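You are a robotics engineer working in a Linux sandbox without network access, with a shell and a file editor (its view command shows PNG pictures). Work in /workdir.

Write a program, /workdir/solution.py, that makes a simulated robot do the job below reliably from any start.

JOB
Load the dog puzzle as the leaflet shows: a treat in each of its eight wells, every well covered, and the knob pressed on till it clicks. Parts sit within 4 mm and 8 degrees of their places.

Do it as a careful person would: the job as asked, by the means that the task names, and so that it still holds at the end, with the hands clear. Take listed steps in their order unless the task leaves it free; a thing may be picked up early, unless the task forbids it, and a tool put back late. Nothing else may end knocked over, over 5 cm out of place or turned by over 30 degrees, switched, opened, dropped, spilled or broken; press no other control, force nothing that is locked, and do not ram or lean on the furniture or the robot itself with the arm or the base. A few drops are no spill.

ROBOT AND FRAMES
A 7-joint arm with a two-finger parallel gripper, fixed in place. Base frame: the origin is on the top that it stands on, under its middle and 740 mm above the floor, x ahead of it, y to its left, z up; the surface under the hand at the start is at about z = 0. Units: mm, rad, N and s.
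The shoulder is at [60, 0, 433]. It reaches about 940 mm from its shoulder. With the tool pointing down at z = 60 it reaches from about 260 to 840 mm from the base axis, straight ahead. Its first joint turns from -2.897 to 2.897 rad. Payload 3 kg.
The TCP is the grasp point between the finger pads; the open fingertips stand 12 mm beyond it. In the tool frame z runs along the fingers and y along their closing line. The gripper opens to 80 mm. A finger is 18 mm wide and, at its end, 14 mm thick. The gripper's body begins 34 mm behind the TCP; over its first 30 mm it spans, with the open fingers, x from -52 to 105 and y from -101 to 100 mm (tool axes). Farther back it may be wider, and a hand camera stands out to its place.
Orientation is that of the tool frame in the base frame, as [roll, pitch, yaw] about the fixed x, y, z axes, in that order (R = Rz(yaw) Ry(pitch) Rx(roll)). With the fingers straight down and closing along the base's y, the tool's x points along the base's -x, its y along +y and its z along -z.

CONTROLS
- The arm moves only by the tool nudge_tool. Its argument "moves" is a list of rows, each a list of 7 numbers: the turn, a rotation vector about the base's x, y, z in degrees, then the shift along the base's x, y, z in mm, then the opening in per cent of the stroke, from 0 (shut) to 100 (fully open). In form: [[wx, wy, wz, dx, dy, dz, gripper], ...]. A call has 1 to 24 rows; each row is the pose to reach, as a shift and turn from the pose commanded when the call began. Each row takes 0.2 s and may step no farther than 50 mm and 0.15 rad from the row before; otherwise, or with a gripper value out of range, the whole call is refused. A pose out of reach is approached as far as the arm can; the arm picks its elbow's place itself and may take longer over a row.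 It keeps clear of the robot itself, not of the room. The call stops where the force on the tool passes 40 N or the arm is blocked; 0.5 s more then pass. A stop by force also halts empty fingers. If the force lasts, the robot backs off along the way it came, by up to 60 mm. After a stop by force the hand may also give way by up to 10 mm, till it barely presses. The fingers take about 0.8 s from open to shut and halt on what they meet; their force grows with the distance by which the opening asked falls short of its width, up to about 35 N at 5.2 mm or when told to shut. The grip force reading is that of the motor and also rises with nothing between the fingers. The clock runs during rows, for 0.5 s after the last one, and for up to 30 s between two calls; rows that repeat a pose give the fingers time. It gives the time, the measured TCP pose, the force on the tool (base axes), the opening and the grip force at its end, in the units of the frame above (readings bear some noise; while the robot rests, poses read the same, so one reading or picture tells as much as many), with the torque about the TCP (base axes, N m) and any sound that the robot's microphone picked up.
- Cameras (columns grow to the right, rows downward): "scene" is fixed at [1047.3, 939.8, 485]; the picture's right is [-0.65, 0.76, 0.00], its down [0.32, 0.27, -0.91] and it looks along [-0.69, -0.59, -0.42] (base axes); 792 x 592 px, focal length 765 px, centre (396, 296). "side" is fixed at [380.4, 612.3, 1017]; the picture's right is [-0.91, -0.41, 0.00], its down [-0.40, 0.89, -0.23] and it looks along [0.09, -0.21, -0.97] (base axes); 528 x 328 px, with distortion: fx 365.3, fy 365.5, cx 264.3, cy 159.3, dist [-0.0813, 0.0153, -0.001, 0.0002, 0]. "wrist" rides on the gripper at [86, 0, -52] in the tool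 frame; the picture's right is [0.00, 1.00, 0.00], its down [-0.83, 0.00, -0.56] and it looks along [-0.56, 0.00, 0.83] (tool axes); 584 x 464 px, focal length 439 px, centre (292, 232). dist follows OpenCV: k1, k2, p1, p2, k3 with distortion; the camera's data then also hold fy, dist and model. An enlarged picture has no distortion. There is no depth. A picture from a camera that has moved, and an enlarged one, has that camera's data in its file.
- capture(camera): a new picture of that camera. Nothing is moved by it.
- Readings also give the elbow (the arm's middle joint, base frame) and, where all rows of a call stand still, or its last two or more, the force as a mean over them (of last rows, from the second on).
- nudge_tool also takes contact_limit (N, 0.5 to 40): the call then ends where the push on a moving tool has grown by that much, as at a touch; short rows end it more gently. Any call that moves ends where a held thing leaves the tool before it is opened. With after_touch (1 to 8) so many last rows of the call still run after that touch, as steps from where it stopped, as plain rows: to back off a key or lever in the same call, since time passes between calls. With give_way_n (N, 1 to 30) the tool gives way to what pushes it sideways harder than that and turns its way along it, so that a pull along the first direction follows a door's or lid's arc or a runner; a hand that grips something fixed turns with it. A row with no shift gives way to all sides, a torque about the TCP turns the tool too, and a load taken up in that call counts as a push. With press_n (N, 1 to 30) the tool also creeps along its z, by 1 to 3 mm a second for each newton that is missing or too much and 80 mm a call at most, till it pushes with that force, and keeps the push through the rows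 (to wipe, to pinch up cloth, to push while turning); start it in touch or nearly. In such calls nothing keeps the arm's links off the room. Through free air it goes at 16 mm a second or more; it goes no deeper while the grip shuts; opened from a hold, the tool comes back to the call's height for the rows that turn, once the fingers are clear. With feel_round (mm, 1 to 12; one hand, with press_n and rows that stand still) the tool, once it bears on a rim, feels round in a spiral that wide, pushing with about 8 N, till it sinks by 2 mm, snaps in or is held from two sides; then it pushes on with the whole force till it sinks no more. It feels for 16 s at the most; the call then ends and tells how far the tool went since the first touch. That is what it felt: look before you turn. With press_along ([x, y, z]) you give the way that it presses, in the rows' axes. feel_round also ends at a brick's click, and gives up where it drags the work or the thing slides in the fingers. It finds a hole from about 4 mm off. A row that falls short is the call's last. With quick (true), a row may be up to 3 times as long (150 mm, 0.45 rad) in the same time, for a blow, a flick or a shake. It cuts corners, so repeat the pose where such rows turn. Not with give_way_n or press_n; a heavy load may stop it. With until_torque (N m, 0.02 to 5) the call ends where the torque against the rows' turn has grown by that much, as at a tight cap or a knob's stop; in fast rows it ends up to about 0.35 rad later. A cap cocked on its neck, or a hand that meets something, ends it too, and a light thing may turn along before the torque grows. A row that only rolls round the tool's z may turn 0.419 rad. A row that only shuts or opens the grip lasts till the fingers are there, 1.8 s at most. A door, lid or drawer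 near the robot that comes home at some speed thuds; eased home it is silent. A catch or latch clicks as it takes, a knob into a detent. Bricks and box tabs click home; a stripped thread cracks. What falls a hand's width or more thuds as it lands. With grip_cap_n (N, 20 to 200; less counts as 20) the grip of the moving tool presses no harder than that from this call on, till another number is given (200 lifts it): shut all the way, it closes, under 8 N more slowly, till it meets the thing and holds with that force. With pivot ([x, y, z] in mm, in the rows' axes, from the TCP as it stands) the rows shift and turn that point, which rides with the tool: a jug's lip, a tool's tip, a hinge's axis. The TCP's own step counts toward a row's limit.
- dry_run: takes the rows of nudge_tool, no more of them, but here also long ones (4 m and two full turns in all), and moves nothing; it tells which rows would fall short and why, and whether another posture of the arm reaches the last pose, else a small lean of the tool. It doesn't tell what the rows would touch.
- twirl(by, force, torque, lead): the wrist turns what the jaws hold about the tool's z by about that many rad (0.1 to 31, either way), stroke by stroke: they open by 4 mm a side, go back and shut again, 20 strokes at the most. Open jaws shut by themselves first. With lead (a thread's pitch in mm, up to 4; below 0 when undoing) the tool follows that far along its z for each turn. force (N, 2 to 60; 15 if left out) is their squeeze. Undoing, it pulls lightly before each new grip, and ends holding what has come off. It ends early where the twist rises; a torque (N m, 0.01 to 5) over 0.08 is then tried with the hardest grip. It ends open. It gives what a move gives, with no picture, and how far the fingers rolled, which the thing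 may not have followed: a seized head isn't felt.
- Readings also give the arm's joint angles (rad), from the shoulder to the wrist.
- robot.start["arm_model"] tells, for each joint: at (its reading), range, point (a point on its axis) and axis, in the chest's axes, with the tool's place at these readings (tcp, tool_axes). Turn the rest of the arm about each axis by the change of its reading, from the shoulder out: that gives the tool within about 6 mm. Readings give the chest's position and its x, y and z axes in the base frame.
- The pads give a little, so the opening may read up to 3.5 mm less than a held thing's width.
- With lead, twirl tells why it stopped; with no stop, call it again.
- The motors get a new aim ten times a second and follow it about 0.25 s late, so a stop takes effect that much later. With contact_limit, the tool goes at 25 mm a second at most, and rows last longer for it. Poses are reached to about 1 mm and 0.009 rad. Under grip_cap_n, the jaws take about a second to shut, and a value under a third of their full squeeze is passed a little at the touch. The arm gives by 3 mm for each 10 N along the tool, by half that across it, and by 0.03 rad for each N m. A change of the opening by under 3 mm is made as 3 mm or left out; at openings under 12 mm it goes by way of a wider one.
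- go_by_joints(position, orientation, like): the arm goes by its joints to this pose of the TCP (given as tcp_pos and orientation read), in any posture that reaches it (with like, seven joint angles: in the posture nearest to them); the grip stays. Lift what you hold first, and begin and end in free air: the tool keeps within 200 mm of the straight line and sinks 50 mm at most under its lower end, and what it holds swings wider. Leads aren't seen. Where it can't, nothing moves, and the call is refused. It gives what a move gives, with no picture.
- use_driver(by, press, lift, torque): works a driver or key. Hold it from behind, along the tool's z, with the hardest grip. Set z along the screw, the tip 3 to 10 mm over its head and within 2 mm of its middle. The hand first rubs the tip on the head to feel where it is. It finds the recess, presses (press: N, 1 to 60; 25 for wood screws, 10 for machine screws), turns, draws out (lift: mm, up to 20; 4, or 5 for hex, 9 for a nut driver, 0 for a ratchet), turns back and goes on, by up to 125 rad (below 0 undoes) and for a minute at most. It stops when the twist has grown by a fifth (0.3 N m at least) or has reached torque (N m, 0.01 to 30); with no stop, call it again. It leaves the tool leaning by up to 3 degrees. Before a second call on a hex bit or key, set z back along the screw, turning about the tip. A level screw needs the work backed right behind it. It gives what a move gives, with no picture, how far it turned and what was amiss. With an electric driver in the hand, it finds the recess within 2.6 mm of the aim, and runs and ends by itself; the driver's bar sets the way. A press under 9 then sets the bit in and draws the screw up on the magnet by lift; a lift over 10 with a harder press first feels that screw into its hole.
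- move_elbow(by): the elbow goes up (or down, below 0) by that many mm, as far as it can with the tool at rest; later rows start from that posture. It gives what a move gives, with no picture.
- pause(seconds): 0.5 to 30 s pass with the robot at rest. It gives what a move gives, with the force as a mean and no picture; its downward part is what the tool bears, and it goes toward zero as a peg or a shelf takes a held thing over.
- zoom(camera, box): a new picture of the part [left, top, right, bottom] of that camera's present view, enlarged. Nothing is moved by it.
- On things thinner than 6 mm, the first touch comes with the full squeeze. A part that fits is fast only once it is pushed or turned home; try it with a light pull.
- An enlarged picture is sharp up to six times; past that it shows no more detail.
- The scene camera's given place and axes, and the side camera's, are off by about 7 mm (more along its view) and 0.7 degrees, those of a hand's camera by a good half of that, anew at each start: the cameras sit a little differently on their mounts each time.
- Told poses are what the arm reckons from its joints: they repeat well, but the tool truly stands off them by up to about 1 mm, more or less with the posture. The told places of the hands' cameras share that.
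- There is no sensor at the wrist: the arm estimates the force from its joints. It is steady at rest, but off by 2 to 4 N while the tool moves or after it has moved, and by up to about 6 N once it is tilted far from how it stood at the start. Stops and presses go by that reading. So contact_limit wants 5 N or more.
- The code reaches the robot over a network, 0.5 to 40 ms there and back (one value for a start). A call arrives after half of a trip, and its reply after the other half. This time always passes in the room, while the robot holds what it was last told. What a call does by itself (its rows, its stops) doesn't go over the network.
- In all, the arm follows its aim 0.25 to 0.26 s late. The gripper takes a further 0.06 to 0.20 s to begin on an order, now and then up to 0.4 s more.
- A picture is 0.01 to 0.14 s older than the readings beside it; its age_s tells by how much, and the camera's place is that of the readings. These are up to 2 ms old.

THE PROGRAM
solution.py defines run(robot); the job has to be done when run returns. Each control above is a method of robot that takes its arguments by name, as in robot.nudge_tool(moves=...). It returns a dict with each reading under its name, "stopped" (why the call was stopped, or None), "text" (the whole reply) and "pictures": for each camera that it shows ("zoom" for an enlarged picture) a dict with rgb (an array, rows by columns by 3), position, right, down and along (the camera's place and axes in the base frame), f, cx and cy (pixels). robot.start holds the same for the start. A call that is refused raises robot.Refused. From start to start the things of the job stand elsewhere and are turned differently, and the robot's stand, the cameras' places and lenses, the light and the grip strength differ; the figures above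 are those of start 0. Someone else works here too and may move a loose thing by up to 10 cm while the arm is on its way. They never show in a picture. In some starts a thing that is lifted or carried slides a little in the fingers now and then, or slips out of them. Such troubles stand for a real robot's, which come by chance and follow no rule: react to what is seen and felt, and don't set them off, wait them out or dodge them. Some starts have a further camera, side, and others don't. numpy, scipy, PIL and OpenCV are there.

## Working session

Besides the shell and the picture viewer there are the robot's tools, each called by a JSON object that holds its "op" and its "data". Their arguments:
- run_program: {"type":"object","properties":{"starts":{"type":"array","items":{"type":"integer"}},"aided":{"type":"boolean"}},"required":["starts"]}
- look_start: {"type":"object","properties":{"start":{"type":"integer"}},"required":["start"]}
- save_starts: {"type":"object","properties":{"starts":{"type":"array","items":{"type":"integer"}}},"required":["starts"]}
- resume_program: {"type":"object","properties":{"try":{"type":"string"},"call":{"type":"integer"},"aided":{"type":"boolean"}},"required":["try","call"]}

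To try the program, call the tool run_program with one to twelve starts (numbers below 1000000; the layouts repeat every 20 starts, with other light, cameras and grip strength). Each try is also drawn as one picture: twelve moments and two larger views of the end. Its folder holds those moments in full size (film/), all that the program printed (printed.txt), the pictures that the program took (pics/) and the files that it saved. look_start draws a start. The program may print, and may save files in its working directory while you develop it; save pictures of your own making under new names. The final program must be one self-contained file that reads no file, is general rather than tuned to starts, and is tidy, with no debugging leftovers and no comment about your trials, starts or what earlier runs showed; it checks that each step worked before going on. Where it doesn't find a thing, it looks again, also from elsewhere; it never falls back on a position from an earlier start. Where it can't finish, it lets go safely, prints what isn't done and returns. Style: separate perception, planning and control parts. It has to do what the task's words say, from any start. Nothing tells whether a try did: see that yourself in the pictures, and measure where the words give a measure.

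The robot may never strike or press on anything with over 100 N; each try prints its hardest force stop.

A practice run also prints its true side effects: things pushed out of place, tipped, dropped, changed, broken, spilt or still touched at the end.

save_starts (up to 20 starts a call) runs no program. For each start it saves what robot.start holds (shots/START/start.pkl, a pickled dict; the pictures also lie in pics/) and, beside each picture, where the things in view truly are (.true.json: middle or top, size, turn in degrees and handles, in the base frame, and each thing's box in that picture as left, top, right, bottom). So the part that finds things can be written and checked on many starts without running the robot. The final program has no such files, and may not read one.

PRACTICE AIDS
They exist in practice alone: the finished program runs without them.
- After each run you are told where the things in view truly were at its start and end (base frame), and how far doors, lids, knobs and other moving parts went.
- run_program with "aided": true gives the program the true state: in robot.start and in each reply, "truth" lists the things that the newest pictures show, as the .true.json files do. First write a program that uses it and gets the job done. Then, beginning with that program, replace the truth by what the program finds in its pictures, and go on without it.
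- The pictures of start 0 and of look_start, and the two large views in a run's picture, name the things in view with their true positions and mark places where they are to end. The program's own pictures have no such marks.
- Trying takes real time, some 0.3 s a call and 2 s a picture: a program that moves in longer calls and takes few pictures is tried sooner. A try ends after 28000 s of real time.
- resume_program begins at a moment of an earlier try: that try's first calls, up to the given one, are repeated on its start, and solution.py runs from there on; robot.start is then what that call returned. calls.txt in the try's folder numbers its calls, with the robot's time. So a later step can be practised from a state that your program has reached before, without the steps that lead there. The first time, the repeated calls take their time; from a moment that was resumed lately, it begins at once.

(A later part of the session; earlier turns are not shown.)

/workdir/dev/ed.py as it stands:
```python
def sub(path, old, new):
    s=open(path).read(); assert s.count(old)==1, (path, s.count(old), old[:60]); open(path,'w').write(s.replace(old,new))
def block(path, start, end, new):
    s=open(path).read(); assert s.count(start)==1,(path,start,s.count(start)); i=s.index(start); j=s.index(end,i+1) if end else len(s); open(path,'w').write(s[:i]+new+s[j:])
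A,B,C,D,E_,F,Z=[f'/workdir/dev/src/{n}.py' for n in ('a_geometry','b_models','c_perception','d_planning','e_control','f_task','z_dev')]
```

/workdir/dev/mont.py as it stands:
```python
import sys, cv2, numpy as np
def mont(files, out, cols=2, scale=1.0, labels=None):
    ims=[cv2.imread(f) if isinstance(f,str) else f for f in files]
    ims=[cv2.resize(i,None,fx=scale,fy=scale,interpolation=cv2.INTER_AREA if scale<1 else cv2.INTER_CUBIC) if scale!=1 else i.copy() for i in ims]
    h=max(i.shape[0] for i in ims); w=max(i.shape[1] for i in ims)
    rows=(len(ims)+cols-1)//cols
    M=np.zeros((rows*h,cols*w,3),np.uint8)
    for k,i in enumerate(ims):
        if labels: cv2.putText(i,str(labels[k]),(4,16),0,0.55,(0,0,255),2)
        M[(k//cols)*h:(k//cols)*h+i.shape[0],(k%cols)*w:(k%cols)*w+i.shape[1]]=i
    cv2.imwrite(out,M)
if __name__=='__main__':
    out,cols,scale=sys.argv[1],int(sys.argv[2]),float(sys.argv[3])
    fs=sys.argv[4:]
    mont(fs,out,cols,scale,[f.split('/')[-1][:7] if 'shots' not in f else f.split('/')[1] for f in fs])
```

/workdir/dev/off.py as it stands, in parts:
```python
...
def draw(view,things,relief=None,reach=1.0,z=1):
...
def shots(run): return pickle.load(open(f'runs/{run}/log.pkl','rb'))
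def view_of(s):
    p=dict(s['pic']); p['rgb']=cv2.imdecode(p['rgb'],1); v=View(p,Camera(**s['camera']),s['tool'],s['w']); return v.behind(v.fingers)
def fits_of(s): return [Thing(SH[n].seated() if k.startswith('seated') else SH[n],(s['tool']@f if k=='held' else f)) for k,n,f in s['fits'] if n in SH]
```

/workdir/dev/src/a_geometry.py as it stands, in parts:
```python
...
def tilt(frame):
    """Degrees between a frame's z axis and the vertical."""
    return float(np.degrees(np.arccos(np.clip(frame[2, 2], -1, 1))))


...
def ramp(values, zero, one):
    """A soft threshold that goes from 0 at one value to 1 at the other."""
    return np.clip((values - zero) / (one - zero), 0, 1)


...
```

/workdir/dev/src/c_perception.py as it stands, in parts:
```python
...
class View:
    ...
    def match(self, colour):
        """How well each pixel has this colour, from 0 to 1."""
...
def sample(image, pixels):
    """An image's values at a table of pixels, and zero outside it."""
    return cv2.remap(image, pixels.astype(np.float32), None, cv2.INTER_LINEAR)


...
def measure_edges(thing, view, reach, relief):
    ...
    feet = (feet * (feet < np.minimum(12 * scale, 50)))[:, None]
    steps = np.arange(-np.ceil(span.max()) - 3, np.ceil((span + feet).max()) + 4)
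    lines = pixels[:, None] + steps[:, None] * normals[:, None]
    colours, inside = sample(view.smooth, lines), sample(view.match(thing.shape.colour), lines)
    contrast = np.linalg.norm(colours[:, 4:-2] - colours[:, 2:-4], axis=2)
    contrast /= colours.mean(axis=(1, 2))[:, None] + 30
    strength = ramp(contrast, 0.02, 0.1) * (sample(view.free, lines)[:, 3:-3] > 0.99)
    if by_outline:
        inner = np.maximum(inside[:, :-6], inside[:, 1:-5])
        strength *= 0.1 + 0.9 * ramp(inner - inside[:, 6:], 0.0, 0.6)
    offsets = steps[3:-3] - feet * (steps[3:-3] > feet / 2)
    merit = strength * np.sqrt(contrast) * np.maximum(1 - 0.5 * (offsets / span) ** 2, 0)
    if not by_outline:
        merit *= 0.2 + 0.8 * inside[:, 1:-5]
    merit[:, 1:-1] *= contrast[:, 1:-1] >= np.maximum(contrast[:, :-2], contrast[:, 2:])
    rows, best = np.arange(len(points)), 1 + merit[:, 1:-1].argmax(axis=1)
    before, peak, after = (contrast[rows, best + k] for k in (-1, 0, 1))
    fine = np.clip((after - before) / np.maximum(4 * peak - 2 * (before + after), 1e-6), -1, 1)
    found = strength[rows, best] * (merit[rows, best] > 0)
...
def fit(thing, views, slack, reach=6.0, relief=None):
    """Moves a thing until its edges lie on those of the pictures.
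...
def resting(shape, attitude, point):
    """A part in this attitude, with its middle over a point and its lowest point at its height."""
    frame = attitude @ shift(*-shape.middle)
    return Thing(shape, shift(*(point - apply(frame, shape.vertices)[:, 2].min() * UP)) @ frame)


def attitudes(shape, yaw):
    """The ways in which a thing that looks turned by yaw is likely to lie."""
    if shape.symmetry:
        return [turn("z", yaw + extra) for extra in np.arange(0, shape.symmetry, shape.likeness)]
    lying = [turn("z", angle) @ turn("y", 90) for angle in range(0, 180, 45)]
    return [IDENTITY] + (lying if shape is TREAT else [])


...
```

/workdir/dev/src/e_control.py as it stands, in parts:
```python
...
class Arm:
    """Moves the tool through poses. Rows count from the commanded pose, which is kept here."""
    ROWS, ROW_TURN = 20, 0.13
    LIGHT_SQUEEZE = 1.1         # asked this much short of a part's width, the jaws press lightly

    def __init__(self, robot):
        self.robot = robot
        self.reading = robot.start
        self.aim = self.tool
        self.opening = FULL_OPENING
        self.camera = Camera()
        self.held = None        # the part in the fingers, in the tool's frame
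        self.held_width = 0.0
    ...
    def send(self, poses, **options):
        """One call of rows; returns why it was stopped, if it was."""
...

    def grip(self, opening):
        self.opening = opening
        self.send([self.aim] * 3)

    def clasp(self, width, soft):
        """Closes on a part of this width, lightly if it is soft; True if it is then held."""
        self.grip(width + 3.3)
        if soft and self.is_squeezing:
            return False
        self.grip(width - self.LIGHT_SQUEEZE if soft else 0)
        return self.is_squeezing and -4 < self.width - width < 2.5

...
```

{"op": "resume_program", "data": {"try": "023_start60", "call": 33}}

```text
start 60: the program ran to its end; ended at 222 s after 93 calls; force stops 0; side effects: w treat broken; w treat broken; w treat broken; picture: runs/027_start60/film.png
truly, at the start (base frame, mm): dog puzzle base middle [410.0, 355.0, 34.0], turned -180.0 degrees; meaty dog treat middle [700.0, 393.0, 8.0], turned -78.0 degrees; meaty dog treat middle [559.0, 230.0, 16.0], turned 13.0 degrees; meaty dog treat middle [520.0, 225.0, 16.0], turned -48.0 degrees; meaty dog treat middle [644.0, 258.0, 16.0], turned -99.0 degrees; meaty dog treat middle [591.0, 448.0, 16.0], turned -171.0 degrees; meaty dog treat middle [610.0, 191.0, 8.0], turned 30.0 degrees; meaty dog treat middle [457.0, 211.0, 8.0], turned 111.0 degrees; meaty dog treat middle [696.0, 286.0, 8.0], turned -86.0 degrees; sliding cover middle [705.0, 507.0, 18.0], turned -60.0 degrees; sliding cover middle [540.0, 508.0, 22.0], turned -180.0 degrees; stop block middle [453.0, 551.0, 24.0], turned -1.0 degrees; hiding cup middle [179.0, 257.0, 30.0], turned -46.0 degrees; hiding cup middle [200.0, 350.0, 30.0], turned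 -180.0 degrees; hiding cup middle [200.0, 430.0, 30.0], turned -180.0 degrees; swivel bone middle [184.0, 534.0, 15.0], turned 55.0 degrees
truly, at the end (base frame, mm): dog puzzle base middle [410.0, 355.0, 34.0], turned -180.0 degrees; meaty dog treat middle [700.0, 393.0, 8.0], turned -78.0 degrees; meaty dog treat middle [561.0, 230.0, 15.0], turned -76.0 degrees; meaty dog treat middle [519.0, 225.0, 16.0], turned -48.0 degrees; meaty dog treat middle [644.0, 258.0, 16.0], turned -103.0 degrees; meaty dog treat middle [591.0, 449.0, 16.0], turned -174.0 degrees; meaty dog treat middle [610.0, 190.0, 8.0], turned 30.0 degrees; meaty dog treat middle [457.0, 211.0, 8.0], turned 111.0 degrees; meaty dog treat middle [696.0, 286.0, 8.0], turned -86.0 degrees; sliding cover middle [706.0, 507.0, 18.0], turned -60.0 degrees; sliding cover middle [540.0, 508.0, 22.0], turned -180.0 degrees; stop block middle [453.0, 551.0, 24.0], turned -1.0 degrees; hiding cup middle [179.0, 257.0, 30.0], turned -46.0 degrees; hiding cup middle [200.0, 350.0, 30.0], turned -180.0 degrees; hiding cup middle [200.0, 430.0, 30.0], turned -180.0 degrees; swivel bone middle [184.0, 534.0, 15.0], turned 55.0 degrees
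A(610,191) 15.5 20 ['16.1/3.5>16.1/3.3', '12.2/29.1L>15.8/0.1']
B(559,230) 15.2 20 ['11.2/27.9L>15.4/0.1']
C(520,225) 15.0 20 ['10.8/42.9L>15.2/0.2']
D(644,258) 14.8 20 ['15.6/9.3>15.6/9.3', '15.6/9.5>15.6/8.7', '16.0/5.7>16.0/5.9', '15.6/8.4>15.6/8.7', '15.6/8.4>15.6/8.3', '15.6/8.5>15.6/8.9', '15.6/9.2>15.6/9.2', '15.6/9.1>15.6/9.7']
E(591,448) 14.6 20 ['15.6/9.1>15.6/9.5', '15.6/9.4>15.6/9.4', '15.6/9.2>15.6/8.5', '15.6/9.2>15.6/9.5', '15.6/9.2>15.6/9.3', '15.6/8.9>15.6/9.2', '15.6/9.0>15.6/9.8', '15.4/10.1>15.4/10.8']
```

```bash
cd /workdir && for d in runs/021_* runs/022_*; do echo -n "$d  "; grep -o ' w[0-9.]*/[0-9.]*' $d/log.txt | awk -F'[w/]' '{ if ($3>m) m=$3; if ($2>14&&$2<17&&$3>1) {t[$2]++; s+=$3;n++} } END {printf "max %.1f treatF %.1f ", m, s/n; for (k in t) printf "%s:%d ",k,t[k]; print ""}'; done; cat dev/ev.sh; cat dev/sum.py
```

```text
runs/021_start53  max 45.8 treatF 8.5 16.2:61 
runs/021_start54  max 38.6 treatF 7.3 16.1:54 16.5:6 
runs/021_start55  max 41.7 treatF 7.8 16.2:54 16.5:6 
runs/021_start56  max 41.5 treatF 8.2 16.2:48 16.3:6 
runs/021_start58  max 37.6 treatF 6.5 16.4:74 
runs/021_start59  max 35.8 treatF 8.2 16.1:32 16.4:24 
runs/022_start60  max 44.7 treatF 8.9 16.0:55 16.3:7 
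runs/022_start61  max 38.6 treatF 8.1 16.1:24 16.3:26 16.6:7 
runs/022_start62  max 37.6 treatF 8.0 16.3:55 
runs/022_start63  max 49.4 treatF 10.0 16.0:54 16.5:7 
runs/022_start64  max 38.4 treatF 7.0 16.1:10 16.3:54 16.5:2 16.7:1 
runs/022_start65  max 30.6 treatF 6.6 16.2:51 16.5:6 
runs/022_start66  max 43.6 treatF 9.3 16.1:54 16.2:1 
runs/022_start67  max 36.6 treatF 7.0 16.0:30 16.3:28 16.7:1 
runs/022_start68  max 35.4 treatF 7.2 16.1:31 16.4:24 16.8:1 
runs/022_start69  max 49.8 treatF 8.8 16.9:1 16.1:61 
#!/bin/bash
# usage: ev.sh run pattern before [after]
grep -n -B${3:-8} -A${4:-0} "$2" runs/$1/log.txt | sed -e 's/ q\[[^]]*\]//' -e 's/stopped in //' -e 's/: the force on the tool changed.*/ touch/' -e 's/  */ /g' -e "s/{'contact_limit'/{cl/" -e "s/{'grip_cap_n'/{cap/" | cut -c1-${W:-165}
import sys,glob,re,os
for d in sorted(glob.glob(f'/workdir/runs/{sys.argv[1]}_*')):
    if not os.path.exists(d+'/log.txt'): continue
    L=open(d+'/log.txt').read().splitlines()
    t=[m for l in L for m in re.findall(r'mv t(\d+)',l)]
    print('==',os.path.basename(d),'t',t[-1] if t else 0,'staged',sum('put down' in l for l in L),'SLID',sum('SLID' in l for l in L),'|',open(d+'/printed.txt').read().strip().splitlines()[-1][:150])
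    for i,l in enumerate(L):
        if 'MISHAP' in l or 'Traceback' in l or ('STOP' in l and 'changed by as much' not in l): print('   ',i+1,re.sub(r'.*STOP','STOP',l)[:130])
```

```bash
cd /workdir && for d in runs/0[01]*; do [ -f $d/log.txt ] || continue; echo -n "$(basename $d):"; grep -o ' w[0-9.]*/[0-9.]*' $d/log.txt | awk -F'[w/]' '{ if ($3>m) m=$3} END {printf "%.0f ", m}'; done; echo
```

```text
008_start22:0 009_start22:0 010_start22:0 011_start22:0 012_start20:0 012_start23:0 012_start24:0 012_start26:0 012_start31:0 012_start32:0 013_start40:0 013_start43:0 013_start44:0 013_start46:0 013_start51:0 013_start52:0 017_start41:29 017_start45:25 017_start46:21 017_start47:30 017_start48:34 017_start51:23 018_start49:28 018_start50:27 018_start53:44 018_start54:39 018_start55:41 018_start56:40 018_start57:30 018_start58:38 018_start59:35 
```

```bash
cd /workdir && grep -l "slipped out" runs/0[012]*/log.txt | grep -v 023_ ; for r in $(grep -l "slipped out" runs/0[012]*/log.txt | grep -v 023_ | xargs -n1 dirname | xargs -n1 basename); do echo == $r; W=200 dev/ev.sh $r "MISHAP.*slipped" 4 | head -12; done | cut -c1-220 | head -70
```

```text
runs/013_start46/log.txt
runs/017_start51/log.txt
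runs/021_start59/log.txt
== 013_start46
435- mv t396 [480. 365.5 37.2] e[-0.2 0.3 -0.3] 0.2 F[-1.0, 0.0, -0.6] w36.5 {cl: 8} 
436- mv t397 [480. 365.5 37.2] e[-0.3 0.3 -0.3] 0.3 F[-0.8, -0.9, -1.2] w16.6 {cap: 200} 
437- mv t399 [480. 365.5 109.2] e[0.1 0. 0.1] 0.3 F[-1.0, -0.7, -1.3] w16.6 
438- mv t400 [522.2 121.4 122.7] e[-13.7 160.5 -13.4] 35.0 F[-0.3, -1.1, -2.3] w0.0 STOP row 5: the held thing left the tool; the commanded pose is now the measured one
439:MISHAP the stop block slipped out
== 017_start51
454- mv t410 [423. 473.2 36.1] e[-0.3 0.2 0.1] 0.3 F[-0.3, 1.1, 2.4] w36.6/0.2 {cl: 8} 
455- mv t411 [423. 473.2 36.1] e[-0.3 0.2 0.1] 0.3 F[-0.4, 1.1, 2.4] w21.6/0.0 {cap: 200} 
456- mv t413 [423. 473.2 36.1] e[-0.3 0.2 0.1] 0.3 F[-0.6, 1.1, 2.8] w16.5/15.7 {cap: 200} 
457- mv t414 [423. 473.2 54.1] e[0.4 0.6 0.2] 0.3 F[-0.9, 0.8, 0.8] w10.8/0.1 STOP row 2: the held thing left the tool; the commanded pose is now the measured one
458:MISHAP the stop block slipped out
== 021_start59
417- mv t365 [552.6 505.5 38.1] e[ 0.1 0.3 -0. ] 0.2 F[-0.1, 0.0, -0.4] w21.3/0.1 
418- mv t366 [552.6 505.5 38.1] e[ 0.1 0.3 -0. ] 0.3 F[-0.2, 0.3, -0.5] w16.4/35.0 
419- mv t368 [552.6 505.5 110.1] e[-0.1 0.4 -0. ] 0.3 F[-0.3, 0.4, -1.4] w16.4/35.3 
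420- mv t369 [459.2 365.7 124.6] e[ 70.7 102.1 -14. ] 63.8 F[-0.4, 1.7, -0.6] w0.0/25.1 STOP row 4: the held thing left the tool; the commanded pose is now the measured one
421:MISHAP the stop block slipped out
```

```bash
cd /workdir && grep -n "DROP\|TRUTH\|MISHAP\|found stop" runs/023_start65/log.txt | cut -c1-220 | head -40; cat dev/off.py; ls runs/023_start65
```

```text
45:found stop block [450. 362.  24.] t3 0.84;
66:DROP treat [542. 179.  63.] 
67:MISHAP the treat slipped out
117:found stop block [450. 362.  24.] t2 0.85;
123:TRUTH {'centre': [708.0, 189.0, 8.0], 'yaw': 168.0, 'tilt': 0, 'foot_top_z': [0.0, 16.0]} {'centre': [648.0, 131.0, 16.0], 'yaw': 114.0, 'tilt': 0, 'foot_top_z': [8.0, 24.0]} {'centre': [626.0, 47.0, 8.0], 'yaw': 53.
140:DROP treat [652. 168.  78.] 
141:MISHAP the treat slipped out
208:found stop block [450. 362.  25.] t3 0.85;
214:TRUTH {'centre': [688.0, 183.0, 8.0], 'yaw': 170.0, 'tilt': 0, 'foot_top_z': [0.0, 16.0]} {'centre': [648.0, 131.0, 16.0], 'yaw': 114.0, 'tilt': 0, 'foot_top_z': [8.0, 24.0]} {'centre': [626.0, 47.0, 8.0], 'yaw': 53.
483:DROP slider [479. 190. 105.] 
484:MISHAP the slider slipped out
520:found stop block [450. 362.  24.] t2 0.86;
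525:TRUTH {'centre': [559.0, 279.0, 22.0], 'yaw': 86.0, 'tilt': 0, 'foot_top_z': [8.0, 35.0]} {'centre': [488.0, 208.0, 57.0], 'yaw': 110.0, 'tilt': 0, 'foot_top_z': [43.0, 70.0]}
592:DROP slider [527. 231.  86.] 
593:MISHAP the slider slipped out
632:found stop block [450. 362.  24.] t2 0.86;
637:TRUTH {'centre': [556.0, 276.0, 22.0], 'yaw': 88.0, 'tilt': 0, 'foot_top_z': [8.0, 35.0]} {'centre': [456.0, 108.0, 47.0], 'yaw': 85.0, 'tilt': 0, 'foot_top_z': [34.0, 61.0]}
705:DROP stop block [458. 318. 109.] 
706:MISHAP the stop block slipped out
745:found stop block [453. 339.  24.] t2 0.85;
749:TRUTH {'centre': [453.0, 339.0, 24.0], 'yaw': 175.0, 'tilt': 0, 'foot_top_z': [8.0, 40.0]}
758:MISHAP the stop block has moved
823:found stop block [499. 359.  24.] t2 0.84;
842:DROP stop block [466. 177. 117.] 
843:MISHAP the stop block slipped out
908:found stop block [585. 189.  29.] t12 0.26;
912:TRUTH {'centre': [581.0, 189.0, 24.0], 'yaw': 90.0, 'tilt': 134, 'foot_top_z': [-3.0, 52.0]}
913:MISHAP no stop block was found
979:found stop block [585. 189.  29.] t11 0.26;
983:MISHAP no stop block was found
1040:found stop block [585. 189.  30.] t11 0.27;
1044:MISHAP no stop block was found
1100:found stop block [585. 189.  29.] t9 0.26;
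1104:MISHAP no stop block was found
1164:found stop block [586. 189.  29.] t12 0.27;
1168:MISHAP no stop block was found
1228:found stop block [585. 189.  29.] t12 0.26;
1232:MISHAP no stop block was found
import pickle,json,sys,time,glob
sys.path.insert(0,'dev')
from mont import mont
exec(''.join(open(f'dev/src/{n}.py').read() for n in ('a_geometry','b_models','c_perception','d_planning')))
np.set_printoptions(suppress=True,linewidth=200,precision=1)
def note(*a): pass
SH={s.name:s for s in PARTS+(PUZZLE,)}
N={'meaty dog treat':TREAT,'sliding cover':SLIDER,'stop block':BLOCK,'hiding cup':CUP,'swivel bone':BONE,'dog puzzle base':PUZZLE}
def draw(view,things,relief=None,reach=1.0,z=1):
    im=cv2.resize(view.smooth[...,::-1].astype(np.uint8),None,fx=z,fy=z,interpolation=cv2.INTER_CUBIC).copy()
    fr=cv2.resize(view.free,None,fx=z,fy=z)<.5; im[fr]=im[fr]*.7+(50,0,50)
    for t in things:
        e=measure_edges(t,view,reach,relief)
        if e is None: continue
        for p,o,s,sc in zip(view.project(e.points),e.offsets,e.strengths,e.scale):
            ok=s*np.exp(-.5*o*o/(1+(.45*sc)**2))>.5
            cv2.circle(im,tuple(np.rint((p+.5)*z-.5).astype(int).tolist()),0 if z*sc<1.5 else 1,(0,255,0) if ok else (0,0,255),-1)
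    return im
def load_scene(f):
    d=pickle.load(open(f,'rb'))
    sc=Scene(Thing(Shape('mat',d['mat'][0],MAT_COLOUR),d['mat'][1]))
    sc.puzzle=Thing(PUZZLE,d['puzzle']); sc.clutter=Relief(d['clutter'][0],np.kron(d['clutter'][1],np.ones((5,5),np.float32)))
    sc.loose=[Thing(SH[n],fr,.9) for n,fr in d['loose']]; sc.filled={p for p in PLACES if p.name in d['filled']}
    return sc
def shots(run): return pickle.load(open(f'runs/{run}/log.pkl','rb'))
def view_of(s):
    p=dict(s['pic']); p['rgb']=cv2.imdecode(p['rgb'],1); v=View(p,Camera(**s['camera']),s['tool'],s['w']); return v.behind(v.fingers)
def fits_of(s): return [Thing(SH[n].seated() if k.startswith('seated') else SH[n],(s['tool']@f if k=='held' else f)) for k,n,f in s['fits'] if n in SH]
calls.txt
film
film.png
log.pkl
log.txt
pics
printed.txt
scene1.pkl
scene1.png
scene10.pkl
scene10.png
scene11.pkl
scene11.png
scene12.pkl
scene12.png
scene13.pkl
scene13.png
scene2.pkl
scene2.png
scene3.pkl
scene3.png
scene4.pkl
scene4.png
scene5.pkl
scene5.png
scene6.pkl
scene6.png
scene7.pkl
scene7.png
scene8.pkl
scene8.png
scene9.pkl
scene9.png
solution.py
```

```bash
cd /workdir && grep -n "DROP\|TRUTH\|MISHAP\|found treat\|^part\|^plan" runs/023_start61/log.txt | cut -c1-260 | head -24
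```

```text
47:found treat [220. 359.  17.] t1 0.92; [226. 301.  17.] t3 0.90; [382. 195.   8.] t4 0.90; [459. 198.   8.] t3 0.89; [463. 283.  16.] t3 0.87; [333. 194.   9.] t6 0.87; [247. 255.  17.] t2 0.85; [517. 273.  18.] t1 0.78; [-112.  897.    8.] t1 0.55;
49:plan treat 1 [220. 359.  17.] cost 0.1/1.3  [ 66. 393.  26. 114.   0.   0.] [ 57. 465.  48.  79.   0.   0.] 34.6
52:part treat [220.1 359.3  16.5] h-0.4 t0.3 sc 0.90 d[ 0.2 -0.2 -0.3] r[-0.2 -0.3  0.5] [0.65, 0.73, 0.7, 0.4, 0.7] [0.9]
53:plan treat 1 [220. 359.  16.] cost 0.0/1.2  [ 66. 393.  26. 114.   0.   0.] [ 57. 465.  48.  78.   0.   0.] 34.6
56:part treat [219.5 359.2  15.4] h-0.4 t1.9 sc 0.91 d[-0.6 -0.1 -1.1] r[-0.3 -1.9 -0.1] [0.59, 0.59, 0.39, 0.44, 0.37] [0.91]
57:plan treat 1 [219. 359.  15.] cost 0.0/1.2  [ 66. 393.  25. 114.   0.   0.] [ 57. 465.  48.  79.   0.   0.] 34.6
64:DROP treat [314. 390. 109.] 
65:MISHAP the treat slipped out
113:found treat [460. 197.   8.] t4 0.91; [382. 195.   8.] t4 0.90; [333. 193.   9.] t4 0.89; [226. 301.  16.] t3 0.88; [247. 254.  16.] t5 0.87; [463. 283.  15.] t3 0.85; [271. 379.  42.] t2 0.83; [516. 272.  20.] t1 0.81; [-103.  895.    8.] t86 0.50;
115:TRUTH {'centre': [227.0, 301.0, 16.0], 'yaw': 144.0, 'tilt': 0, 'foot_top_z': [8.0, 24.0]} {'centre': [335.0, 193.0, 8.0], 'yaw': 176.0, 'tilt': 0, 'foot_top_z': [0.0, 16.0]} {'centre': [272.0, 379.0, 42.0], 'yaw': -63.0, 'tilt': 0, 'foot_top_z': [34.0, 50
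116:plan treat 1 [226. 301.  16.] cost 0.1/1.4  [ 61. 344.  26. 119.   0.   0.] [ 57. 465.  47.  73.  -0.  -0.] 34.6
119:part treat [226.1 301.3  16. ] h-0.3 t0.0 sc 0.90 d[0.4 0.1 0. ] r[-0.  -0.   9.9] [0.9, 0.76, 0.56, 0.54, 0.62] [0.9]
120:plan treat 1 [226. 301.  16.] cost 0.0/1.2  [ 61. 344.  26. 119.   0.   0.] [ 57. 465.  47.  78.  -0.  -0.] 34.6
123:part treat [226.  301.3  15.8] h0.3 t0.0 sc 0.91 d[-0.1  0.  -0.2] r[ 0.  -0.   0.6] [0.91, 0.78, 0.78, 0.53, 0.74] [0.91]
124:plan treat 1 [226. 301.  16.] cost 0.0/1.2  [ 61. 344.  25. 119.   0.   0.] [ 57. 465.  47.  78.  -0.  -0.] 34.6
131:DROP treat [262. 341.  80.] 
132:MISHAP the treat slipped out
199:found treat [460. 197.   8.] t3 0.93; [383. 195.   8.] t4 0.92; [333. 193.   8.] t6 0.90; [463. 283.  16.] t4 0.90; [234. 309.  17.] t4 0.86; [271. 379.  42.] t2 0.84; [246. 254.  15.] t2 0.81; [518. 272.  17.] t2 0.79; [130. 680.  17.] t1 0.39;
201:TRUTH {'centre': [235.0, 309.0, 16.0], 'yaw': 140.0, 'tilt': 0, 'foot_top_z': [8.0, 24.0]} {'centre': [335.0, 193.0, 8.0], 'yaw': 176.0, 'tilt': 0, 'foot_top_z': [0.0, 16.0]} {'centre': [272.0, 379.0, 42.0], 'yaw': -63.0, 'tilt': 0, 'foot_top_z': [34.0, 50
202:plan treat 1 [463. 283.  16.] cost 0.1/1.4  [ 35. 492.  25. 115.   0.   0.] [ 57. 465.  48.  71.  -0.  -0.] 34.6
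205:part treat [462.9 283.7  16. ] h-7.4 t0.0 sc 0.86 d[0.2 0.7 0.3] r[-0. -0. -0.] [0.86, 0.74, 0.52, 0.36, 0.76] [0.87]
206:plan treat 1 [463. 284.  16.] cost 0.0/1.3  [ 35. 493.  26. 115.   0.   0.] [ 57. 465.  48.  71.  -0.  -0.] 34.6
209:part treat [462.9 283.7  15.8] h8.5 t0.0 sc 0.90 d[-0.   0.  -0.2] r[-0.  0. 16.] [0.9, 0.76, 0.51, 0.48, 0.76] [0.89]
210:plan treat 1 [463. 284.  16.] cost 0.0/1.1  [ 35. 493.  25. 115.   0.   0.] [ 57. 465.  48.  85.  -0.  -0.] 34.6
```

```bash
cd /workdir && W=200 dev/ev.sh 023_start61 "has moved" 12 | head -16; python3 - <<'EOF'
exec(open('dev/off.py').read())
import re
L=open('runs/023_start61/log.txt').read().splitlines()
i=[k for k,l in enumerate(L) if 'has moved' in l][0]
v=[int(re.findall(r'view (\d+)',l)[0]) for l in L[:i] if ' view ' in l][-2:]
S=shots('023_start61')
ims=[draw(view_of(S[k]),fits_of(S[k]),z=1) for k in v]
cv2.imwrite('dev/img/a.png',np.hstack(ims))
EOF
```

```text
257- mv t266 [314.2 462.9 53. ] e[ 0.3 0.2 -0.1] 0.4 F[-1.7, -0.8, -0.6] w16.1/3.1 
258- mv t267 [314.2 462.9 48. ] e[0.2 0.3 0.1] 0.4 F[-0.3, -1.5, -0.7] w16.1/3.1 {cl: 7.0} 
259-gap [0.2 0.3 0.1]
260- mv t269 [314.2 462.9 48. ] e[0.2 0.4 0.1] 0.3 F[-0.6, -1.8, -1.1] w27.1/0.1 
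261- mv t270 [314.2 462.9 128. ] e[ 0.1 0. -0.1] 0.1 F[-1.4, 0.5, -1.5] w27.1/0.1 
262- view 51 (real 277)
263-puzzle puzzle [354. 490.7 33.9] h90.0 t0.0 sc 0.96 d[-0.2 0.3 -0. ] r[ 0. 0. -0.1]
264-well 0.59 0.0
265-plan treat 3 [271. 379. 42.] cost 0.0/5.6 [ 61. 434. 52. 59. 0. -0.] [ 51. 563. 57. 66. -0. 0.] 34.6
266- mv t274 [270.7 379.1 131.7] e[-0.5 0.2 0.5] 0.1 F[-1.9, 0.3, -1.0] w34.0/0.1 
267- view 52 (real 282)
268-part treat [270.8 378.8 41.9] h66.3 t90.0 sc 0.46 d[ 0. -0.3 -0.3] r[-91. 39.6 74. ] [0.45, 0.3, 0.29, 0.45, 0.46] [0.48]
269:MISHAP the treat has moved
--
339- mv t344 [414.2 437.4 57.9] e[ 0.4 -0.2 -0.5] 0.1 F[-0.9, 0.5, -0.7] w16.1/4.5 {cl: 7.0} 
340-gap [ 0.4 -0.2 -0.5]
```

View /workdir/dev/img/a.png

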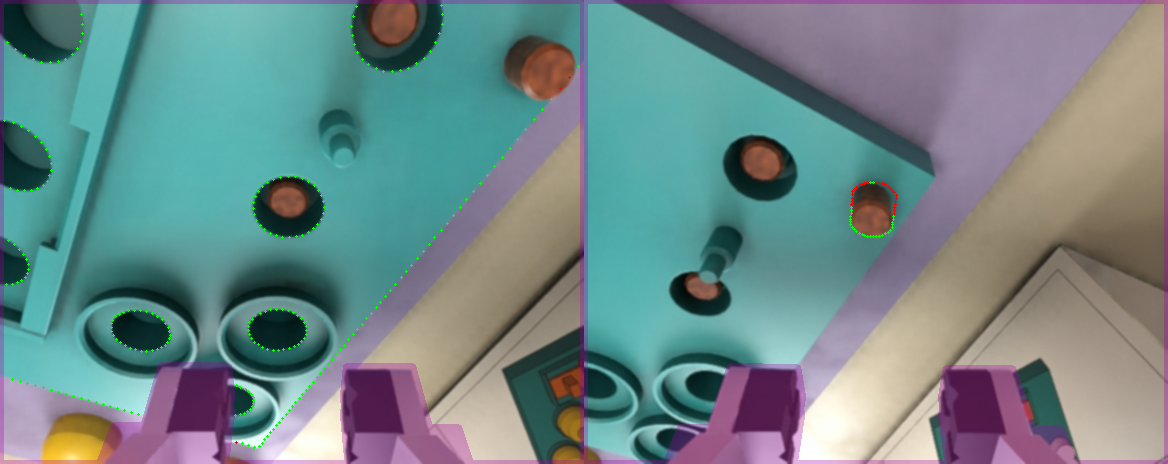

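```bash
cd /workdir && cp -r dev/src dev/src_v4 && python3 - <<'EOF'
exec(open('/workdir/dev/ed.py').read())
# grip
sub(E_,'''    LIGHT_SQUEEZE = 1.1         # asked this much short of a part's width, the jaws press lightly
''','''    LIGHT_SQUEEZE = 2.8         # asked this much short of a soft part's width, the jaws press lightly
    LIGHT_CAP, NO_CAP = 20, 200
''')
sub(E_,'''    def grip(self, opening):
        self.opening = opening
        self.send([self.aim] * 3)
''','''    def grip(self, opening, **options):
        self.opening = opening
        self.send([self.aim] * 3, **options)
''')
sub(E_,'''        self.grip(width + 3.3)
''','''        self.grip(width + 3.3, grip_cap_n=self.LIGHT_CAP if soft else self.NO_CAP)
''')
# edges against the puzzle
sub(C,'''        inner = np.maximum(inside[:, :-6], inside[:, 1:-5])
        strength *= 0.1 + 0.9 * ramp(inner - inside[:, 6:], 0.0, 0.6)
''','''        leaves_part = np.maximum(inside[:, :-6], inside[:, 1:-5]) - inside[:, 6:]
        backdrop = sample(view.match(PUZZLE.colour), lines)
        enters_puzzle = backdrop[:, 6:] - np.maximum(backdrop[:, :-6], backdrop[:, 1:-5])
        strength *= 0.1 + 0.9 * ramp(np.maximum(leaves_part, 0.5 * enters_puzzle), 0.0, 0.6)
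''')
EOF
cat > dev/t_a.py <<'EOF'
exec(open('dev/off.py').read())
S=shots('023_start61'); v=view_of(S[52])
for att in attitudes(TREAT,0):
    t=fit(resting(TREAT,att,np.array([271,379,34.])),[v],(4,4,.6,.4,.4,15),6); print(t.middle,round(tilt(t.frame)),round(t.score,2))
EOF
python3 dev/t_a.py; cat dev/t_held.py dev/t_seat.py
```

```text
[270.9 379.6  41.5] 0 0.58
[271.2 379.6  42.2] 90 0.31
[271.1 379.6  42.1] 90 0.28
[270.5 378.7  41.9] 90 0.55
[271.4 379.8  41.9] 90 0.52
exec(open('dev/off.py').read())
from multiprocessing import Pool
def work(run):
    S=shots(run); out=[]; sim=[]
    for k,s in enumerate(S):
        if not s['held'] or 'held' not in [a for a,_,_ in s['fits']]: continue
        if not S[k-1]['held']: first=cur=Thing(SH[s['held'][0]],s['held'][1]); fresh=True
        v=view_of(s); t=refit_held(cur,v)
        if t.score>.4: cur=t
        d=cur.middle-first.middle; r=np.degrees(rotation_between(first.frame,cur.frame))
        out.append((cur.shape.name,np.linalg.norm(d),abs(r[1]),f'{run} {k} {cur.shape.name} t{tilt(s["tool"]@first.frame):.0f} d{d} r{r} {t.score:.2f}'))
        if fresh and (k%3==0 or cur.shape is not TREAT):
            for up,ang in ((7,0),(3,0),(0,14)):
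                p=shift(z=3); g=p@turn('y',ang)@inverse(p)@shift(*up*unit(s['tool'][2,:3]*(1,0,1)))@cur.frame
                u=refit_held(Thing(cur.shape,g),v); sim.append((cur.shape.name,up,np.linalg.norm(u.middle-cur.middle),abs(np.degrees(rotation_between(u.frame,cur.frame))[1])))
        fresh=False
    return out,sim
runs=[d[5:] for a in sys.argv[1:] for d in sorted(glob.glob(f'runs/{a}_*'))]
with Pool(2) as P: R=P.map(work,runs)
O=sum((r[0] for r in R),[]); M=sum((r[1] for r in R),[])
for n in SH:
    v=np.array([o[1:3] for o in O if o[0]==n])
    if len(v): print(n,len(v),np.percentile(v[:,0],[50,90,100]),*[(u,np.percentile([m[2] for m in M if m[:2]==(n,u)],[50,90]),np.percentile([m[3] for m in M if m[:2]==(n,u)],[50,90])) for u in (7,3,0)])
for o in O:
    if o[1]>2.5 or o[2]>5: print(o[3])
exec(open('dev/off.py').read())
import collections
from multiprocessing import Pool
def work(run):
    S=shots(run); out=[]; puzzle=None; done=set()
    for k,s in enumerate(S):
        for key,n,f in s['fits']:
            if key in('puzzle','located','calibrated'): puzzle=f
        keys=[key[7:] for key,n,f in s['fits'] if key.startswith('seated')]
        if not keys or k<12: continue
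        sc=Scene(Thing(Shape('mat',[np.zeros((1,3))],MAT_COLOUR),shift(*puzzle[:2,3]))); sc.puzzle=Thing(PUZZLE,puzzle)
        if len(keys)==1:
            p=[p for p in PLACES if p.name==keys[0]][0]; sc.filled={q for q in PLACES if q.name in done}; views=[view_of(s)]; todo=[p]; done.add(p.name)
        elif k==len(S)-1:
            sc.filled=set(PLACES); views=[view_of(S[k-1]),view_of(s)]; todo=PLACES[8:]
        else: continue
        for p in todo:
            t=sc.seated_part(p,views)
            if t is None: out.append((p.shape.name,len(views),None,run,k)); continue
            e=inverse(p.frame(sc.puzzle))@t.frame
            if p.slide and abs(e[0,3])>20: continue
            out.append((p.shape.name,len(views),(np.linalg.norm(e[:2,3]),abs(e[2,3]),tilt(e),abs(heading(e)),-t.score),run,k))
    return out
runs=[d.split('/')[-1] for pat in sys.argv[1:] for d in sorted(glob.glob(f'runs/{pat}_*'))]
with Pool(6) as P: R=sum(P.map(work,runs),[])
np.set_printoptions(precision=2)
for key in sorted({r[:2] for r in R}):
    v=np.array([r[2] for r in R if r[:2]==key and r[2]]); print(key,len(v),'none',[r[3:] for r in R if r[:2]==key and not r[2]],'med',np.median(v,0),'max',v.max(0))
```

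```bash
cd /workdir && cat > dev/t_a.py <<'EOF'
exec(open('dev/off.py').read())
S=shots('023_start61'); v=view_of(S[52])
b=(v.smooth*v.camera.gains).astype(np.float32); h=cv2.cvtColor(b,cv2.COLOR_RGB2HSV)
np.set_printoptions(precision=2)
for x in range(260,285,2): print(x,h[197,x],v.match(TREAT.colour)[197,x].round(2),v.match(PUZZLE.colour)[197,x].round(2))
for y in range(176,204,2): print(y,h[y,290],v.match(TREAT.colour)[y,290].round(2),v.match(PUZZLE.colour)[y,290].round(2))
EOF
python3 dev/t_a.py
```

```text
260 [183.03   0.47   0.98] 0.0 1.0
262 [183.64   0.47   0.95] 0.0 1.0
264 [183.49   0.47   0.94] 0.0 1.0
266 [183.22   0.45   0.92] 0.0 1.0
268 [181.53   0.4    0.75] 0.0 1.0
270 [173.18   0.28   0.49] 0.0 1.0
272 [151.17   0.14   0.4 ] 0.0 0.0
274 [107.66   0.08   0.35] 0.0 0.0
276 [44.67  0.14  0.34] 0.0 0.0
278 [30.04  0.25  0.36] 0.0 0.0
280 [24.63  0.34  0.37] 0.67 0.0
282 [21.75  0.39  0.39] 1.0 0.0
284 [21.7   0.41  0.41] 1.0 0.0
176 [181.17   0.52   0.83] 0.0 1.0
178 [181.36   0.51   0.79] 0.0 1.0
180 [181.29   0.5    0.72] 0.0 1.0
182 [180.68   0.43   0.63] 0.0 1.0
184 [171.01   0.25   0.39] 0.0 1.0
186 [31.59  0.25  0.28] 0.0 0.0
188 [23.94  0.31  0.29] 0.76 0.0
190 [21.84  0.31  0.31] 1.0 0.0
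192 [23.15  0.3   0.31] 0.86 0.0
194 [24.93  0.31  0.31] 0.63 0.0
196 [23.55  0.35  0.35] 0.81 0.0
198 [21.5   0.41  0.38] 1.0 0.0
200 [19.41  0.52  0.46] 1.0 0.0
202 [18.3   0.59  0.58] 1.0 0.0
```

```bash
cd /workdir && cat > dev/t_a.py <<'EOF'
exec(open('dev/off.py').read())
S=shots('023_start61'); v=view_of(S[52])
for att in attitudes(TREAT,0):
    t=fit(resting(TREAT,att,np.array([271,379,34.])),[v],(4,4,.6,.4,.4,15),6); print(t.middle,round(tilt(t.frame)),round(t.score,2))
EOF
cp dev/src/c_perception.py /tmp/c_new.py; cp dev/src_v4/c_perception.py dev/src/; echo OLD; (time python3 dev/t_held.py 022 | cut -c1-200; python3 dev/t_seat.py 022) 2>&1 | grep -v '^$\|user\|sys'; cp /tmp/c_new.py dev/src/c_perception.py
python3 - <<'EOF'
exec(open('/workdir/dev/ed.py').read())
sub(C,"backdrop[:, 6:] - np.maximum(backdrop[:, :-6], backdrop[:, 1:-5])","backdrop[:, 6:] - backdrop[:, :-6]")
sub(C,"0.5 * enters_puzzle","0.7 * enters_puzzle")
EOF
echo NEW; python3 dev/t_a.py; python3 dev/t_held.py 022 | cut -c1-200; python3 dev/t_seat.py 022
```

```text
OLD
cup 73 [0.5 0.9 1.1] (7, array([0.2, 0.5]), array([0.6, 1.4])) (3, array([0.4, 0.7]), array([0.1, 0.2])) (0, array([0.3, 0.5]), array([0.9, 1.5]))
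stop block 20 [0.6 0.8 0.9] (7, array([0.1, 0.6]), array([1.5, 4.1])) (3, array([0.5, 1.2]), array([0.1, 0.3])) (0, array([0.2, 0.3]), array([1.3, 2.2]))
slider 49 [0.9 2.9 3.5] (7, array([0.2, 0.9]), array([1. , 3.9])) (3, array([0.6, 0.9]), array([0.2, 0.2])) (0, array([0.2, 0.9]), array([0.8, 3.9]))
bone 20 [0.4 1.6 7.4] (7, array([0.7, 1.2]), array([1. , 1.9])) (3, array([0.6, 0.7]), array([0.4, 0.5])) (0, array([1.2, 2.2]), array([1.8, 7.9]))
knob 20 [0.5 0.9 1.1] (7, array([0.3, 0.6]), array([1.9, 2.6])) (3, array([1.9, 3.3]), array([0.1, 0.2])) (0, array([0.3, 0.7]), array([2.4, 5.2]))
treat 165 [0.4 0.8 6.6] (7, array([0.3, 0.8]), array([ 3. , 10.5])) (3, array([0.5, 1.3]), array([2.4, 7.2])) (0, array([0.5, 1.3]), array([ 2.5, 13.9]))
022_start60 47 treat t18 d[-1.1  0.1  2.5] r[-0.  15.9  0.3] 0.85
022_start60 66 slider t1 d[ 2.7 -0.1  0.9] r[0.  0.8 0.1] 0.71
022_start65 47 treat t0 d[2.4 0.1 0.4] r[ 0.4 18.   0.6] 0.68
022_start65 48 treat t8 d[ 2.5 -0.   0.2] r[ 0.4 18.1  0.7] 0.57
022_start66 52 slider t1 d[ 1.3 -0.1  2.8] r[ 0.  -0.2  0.2] 0.85
022_start66 53 slider t1 d[ 1.1 -0.2  2.7] r[ 0.  -0.5 -0. ] 0.89
022_start66 54 slider t1 d[ 1.2 -0.4  3.2] r[ 0.1 -0.8  0.1] 0.87
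022_start66 55 slider t1 d[ 1.1 -0.2  2.9] r[ 0.1 -1.  -0. ] 0.90
022_start66 62 slider t1 d[-2.4  0.   0.6] r[ 0.   0.1 -0.1] 0.79
022_start66 64 slider t1 d[-2.8 -0.3  0.8] r[0.  0.1 0. ] 0.80
022_start66 65 slider t1 d[-2.5 -0.2  0.7] r[0.  0.1 0.1] 0.72
022_start67 47 treat t0 d[0.9 0.1 0.5] r[-0.1 14.7 -0. ] 0.69
022_start67 48 treat t17 d[-0.8  0.  -2.2] r[ 0.3 -9.  -0.3] 0.58
022_start69 57 treat t156 d[-3.2 -0.1  5.7] r[ 0.  16.5  0.6] 0.82
022_start69 102 bone t0 d[ 0.1 -0.   7.3] r[-0.   0.6  0.1] 0.73
022_start69 103 bone t1 d[ 0.2 -0.1  7.4] r[-0.   0.5  0. ] 0.59
real	0m44.918s
('bone', 1) 10 none [] med [ 0.67  0.08  0.64  0.21 -0.8 ] max [ 0.94  0.2   0.81  0.36 -0.69]
('bone', 2) 10 none [] med [ 0.78  0.3   0.59  0.27 -0.69] max [ 1.    0.47  1.08  0.48 -0.6 ]
('cup', 1) 30 none [] med [ 0.83  0.19  0.39  0.35 -0.91] max [ 1.95  0.31  1.07  1.68 -0.8 ]
('cup', 2) 30 none [] med [ 0.76  0.47  0.76  0.43 -0.9 ] max [ 1.45  0.94  1.58  2.54 -0.8 ]
('knob', 1) 10 none [] med [ 0.21  0.17  0.83  0.22 -0.86] max [ 1.57  0.28  1.22  0.47 -0.76]
('knob', 2) 10 none [] med [ 0.15  0.27  0.45  0.41 -0.87] max [ 0.22  0.69  1.22  1.3  -0.83]
('slider', 1) 20 none [] med [ 0.46  0.05  1.29  0.08 -0.94] max [ 0.98  0.17  1.82  0.7  -0.92]
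('slider', 2) 20 none [] med [ 0.57  0.35  0.97  0.1  -0.9 ] max [ 1.02  0.56  1.94  0.78 -0.86]
('stop block', 1) 10 none [] med [ 0.62  0.08  0.31  0.16 -0.92] max [ 1.23  0.22  1.1   0.58 -0.9 ]
('stop block', 2) 10 none [] med [ 0.61  0.38  0.77  0.38 -0.84] max [ 0.84  0.59  3.08  0.79 -0.8 ]
NEW
[270.8 379.6  41.5] 0 0.69
[271.1 379.3  42.2] 90 0.35
[271.1 379.7  42.1] 90 0.31
[270.5 378.9  41.8] 90 0.61
[271.4 379.9  42. ] 90 0.56
cup 73 [0.5 0.9 1.1] (7, array([0.2, 0.4]), array([0.5, 1. ])) (3, array([0.4, 0.7]), array([0.1, 0.2])) (0, array([0.3, 0.5]), array([0.9, 1.4]))
stop block 20 [0.6 0.8 0.9] (7, array([0.1, 0.4]), array([1.3, 3. ])) (3, array([0.5, 1.3]), array([0.1, 0.3])) (0, array([0.2, 0.4]), array([1.3, 2.5]))
slider 49 [0.9 2.9 3.5] (7, array([0.2, 0.9]), array([1. , 3.9])) (3, array([0.6, 0.9]), array([0.2, 0.2])) (0, array([0.2, 0.9]), array([0.8, 3.9]))
bone 20 [0.4 1.6 7.5] (7, array([0.7, 1.2]), array([1. , 1.9])) (3, array([0.6, 0.8]), array([0.4, 0.5])) (0, array([1.1, 2.2]), array([1.7, 7.9]))
knob 20 [0.4 0.9 1.1] (7, array([0.4, 1.2]), array([2. , 4.9])) (3, array([1.7, 3.4]), array([0.1, 0.2])) (0, array([0.3, 0.7]), array([2. , 4.2]))
treat 165 [0.4 0.8 6.6] (7, array([0.4, 0.7]), array([3.1, 8.5])) (3, array([0.6, 2.2]), array([3., 7.])) (0, array([0.5, 1. ]), array([ 3.1, 13.8]))
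022_start60 47 treat t18 d[-1.1  0.1  2.5] r[-0.  15.9  0.3] 0.85
022_start60 66 slider t1 d[ 2.7 -0.1  0.9] r[0.  0.8 0.1] 0.71
022_start65 47 treat t0 d[1.9 0.1 0.7] r[-0.  18.9  0.4] 0.77
022_start65 48 treat t8 d[2.  0.1 0.5] r[-0.  19.1  0.4] 0.67
022_start66 52 slider t1 d[ 1.3 -0.1  2.8] r[ 0.  -0.2  0.2] 0.85
022_start66 53 slider t1 d[ 1.1 -0.2  2.7] r[ 0.  -0.5 -0. ] 0.89
022_start66 54 slider t1 d[ 1.2 -0.4  3.2] r[ 0.1 -0.8  0.1] 0.87
022_start66 55 slider t1 d[ 1.1 -0.2  2.9] r[ 0.1 -1.  -0. ] 0.90
022_start66 62 slider t1 d[-2.4  0.   0.6] r[ 0.   0.1 -0.1] 0.79
022_start66 64 slider t1 d[-2.8 -0.3  0.8] r[0.  0.1 0. ] 0.80
022_start66 65 slider t1 d[-2.5 -0.2  0.7] r[0.  0.1 0.1] 0.72
022_start67 47 treat t0 d[0.9 0.1 0.5] r[-0.1 14.7 -0.2] 0.85
022_start67 48 treat t17 d[1.4 0.1 0.5] r[-0.1 14.8 -0.2] 0.69
022_start69 57 treat t156 d[-3.2 -0.1  5.7] r[ 0.  16.5  0.6] 0.82
022_start69 102 bone t0 d[0.1 0.  7.4] r[-0.1  0.7  0. ] 0.81
022_start69 103 bone t1 d[ 0.1 -0.1  7.5] r[-0.1  0.6  0. ] 0.77
('bone', 1) 10 none [] med [ 0.63  0.09  0.65  0.23 -0.86] max [ 0.98  0.16  0.84  0.37 -0.73]
('bone', 2) 10 none [] med [ 0.72  0.36  0.52  0.27 -0.83] max [ 1.03  0.57  1.04  0.46 -0.77]
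('cup', 1) 30 none [] med [ 0.83  0.19  0.39  0.35 -0.91] max [ 1.95  0.32  1.07  1.68 -0.85]
('cup', 2) 30 none [] med [ 0.76  0.47  0.74  0.46 -0.9 ] max [ 1.45  0.94  1.58  2.54 -0.83]
('knob', 1) 10 none [] med [ 0.21  0.17  0.83  0.22 -0.86] max [ 1.57  0.28  1.22  0.47 -0.76]
('knob', 2) 10 none [] med [ 0.15  0.27  0.43  0.4  -0.87] max [ 0.22  0.69  1.22  1.3  -0.83]
('slider', 1) 20 none [] med [ 0.46  0.05  1.29  0.08 -0.94] max [ 0.98  0.17  1.82  0.7  -0.92]
('slider', 2) 20 none [] med [ 0.57  0.35  0.97  0.1  -0.9 ] max [ 1.02  0.56  1.94  0.78 -0.86]
('stop block', 1) 10 none [] med [ 0.62  0.08  0.31  0.18 -0.92] max [ 1.23  0.22  1.1   0.58 -0.9 ]
('stop block', 2) 10 none [] med [ 0.64  0.38  0.77  0.38 -0.84] max [ 0.84  0.59  2.87  0.79 -0.8 ]
```

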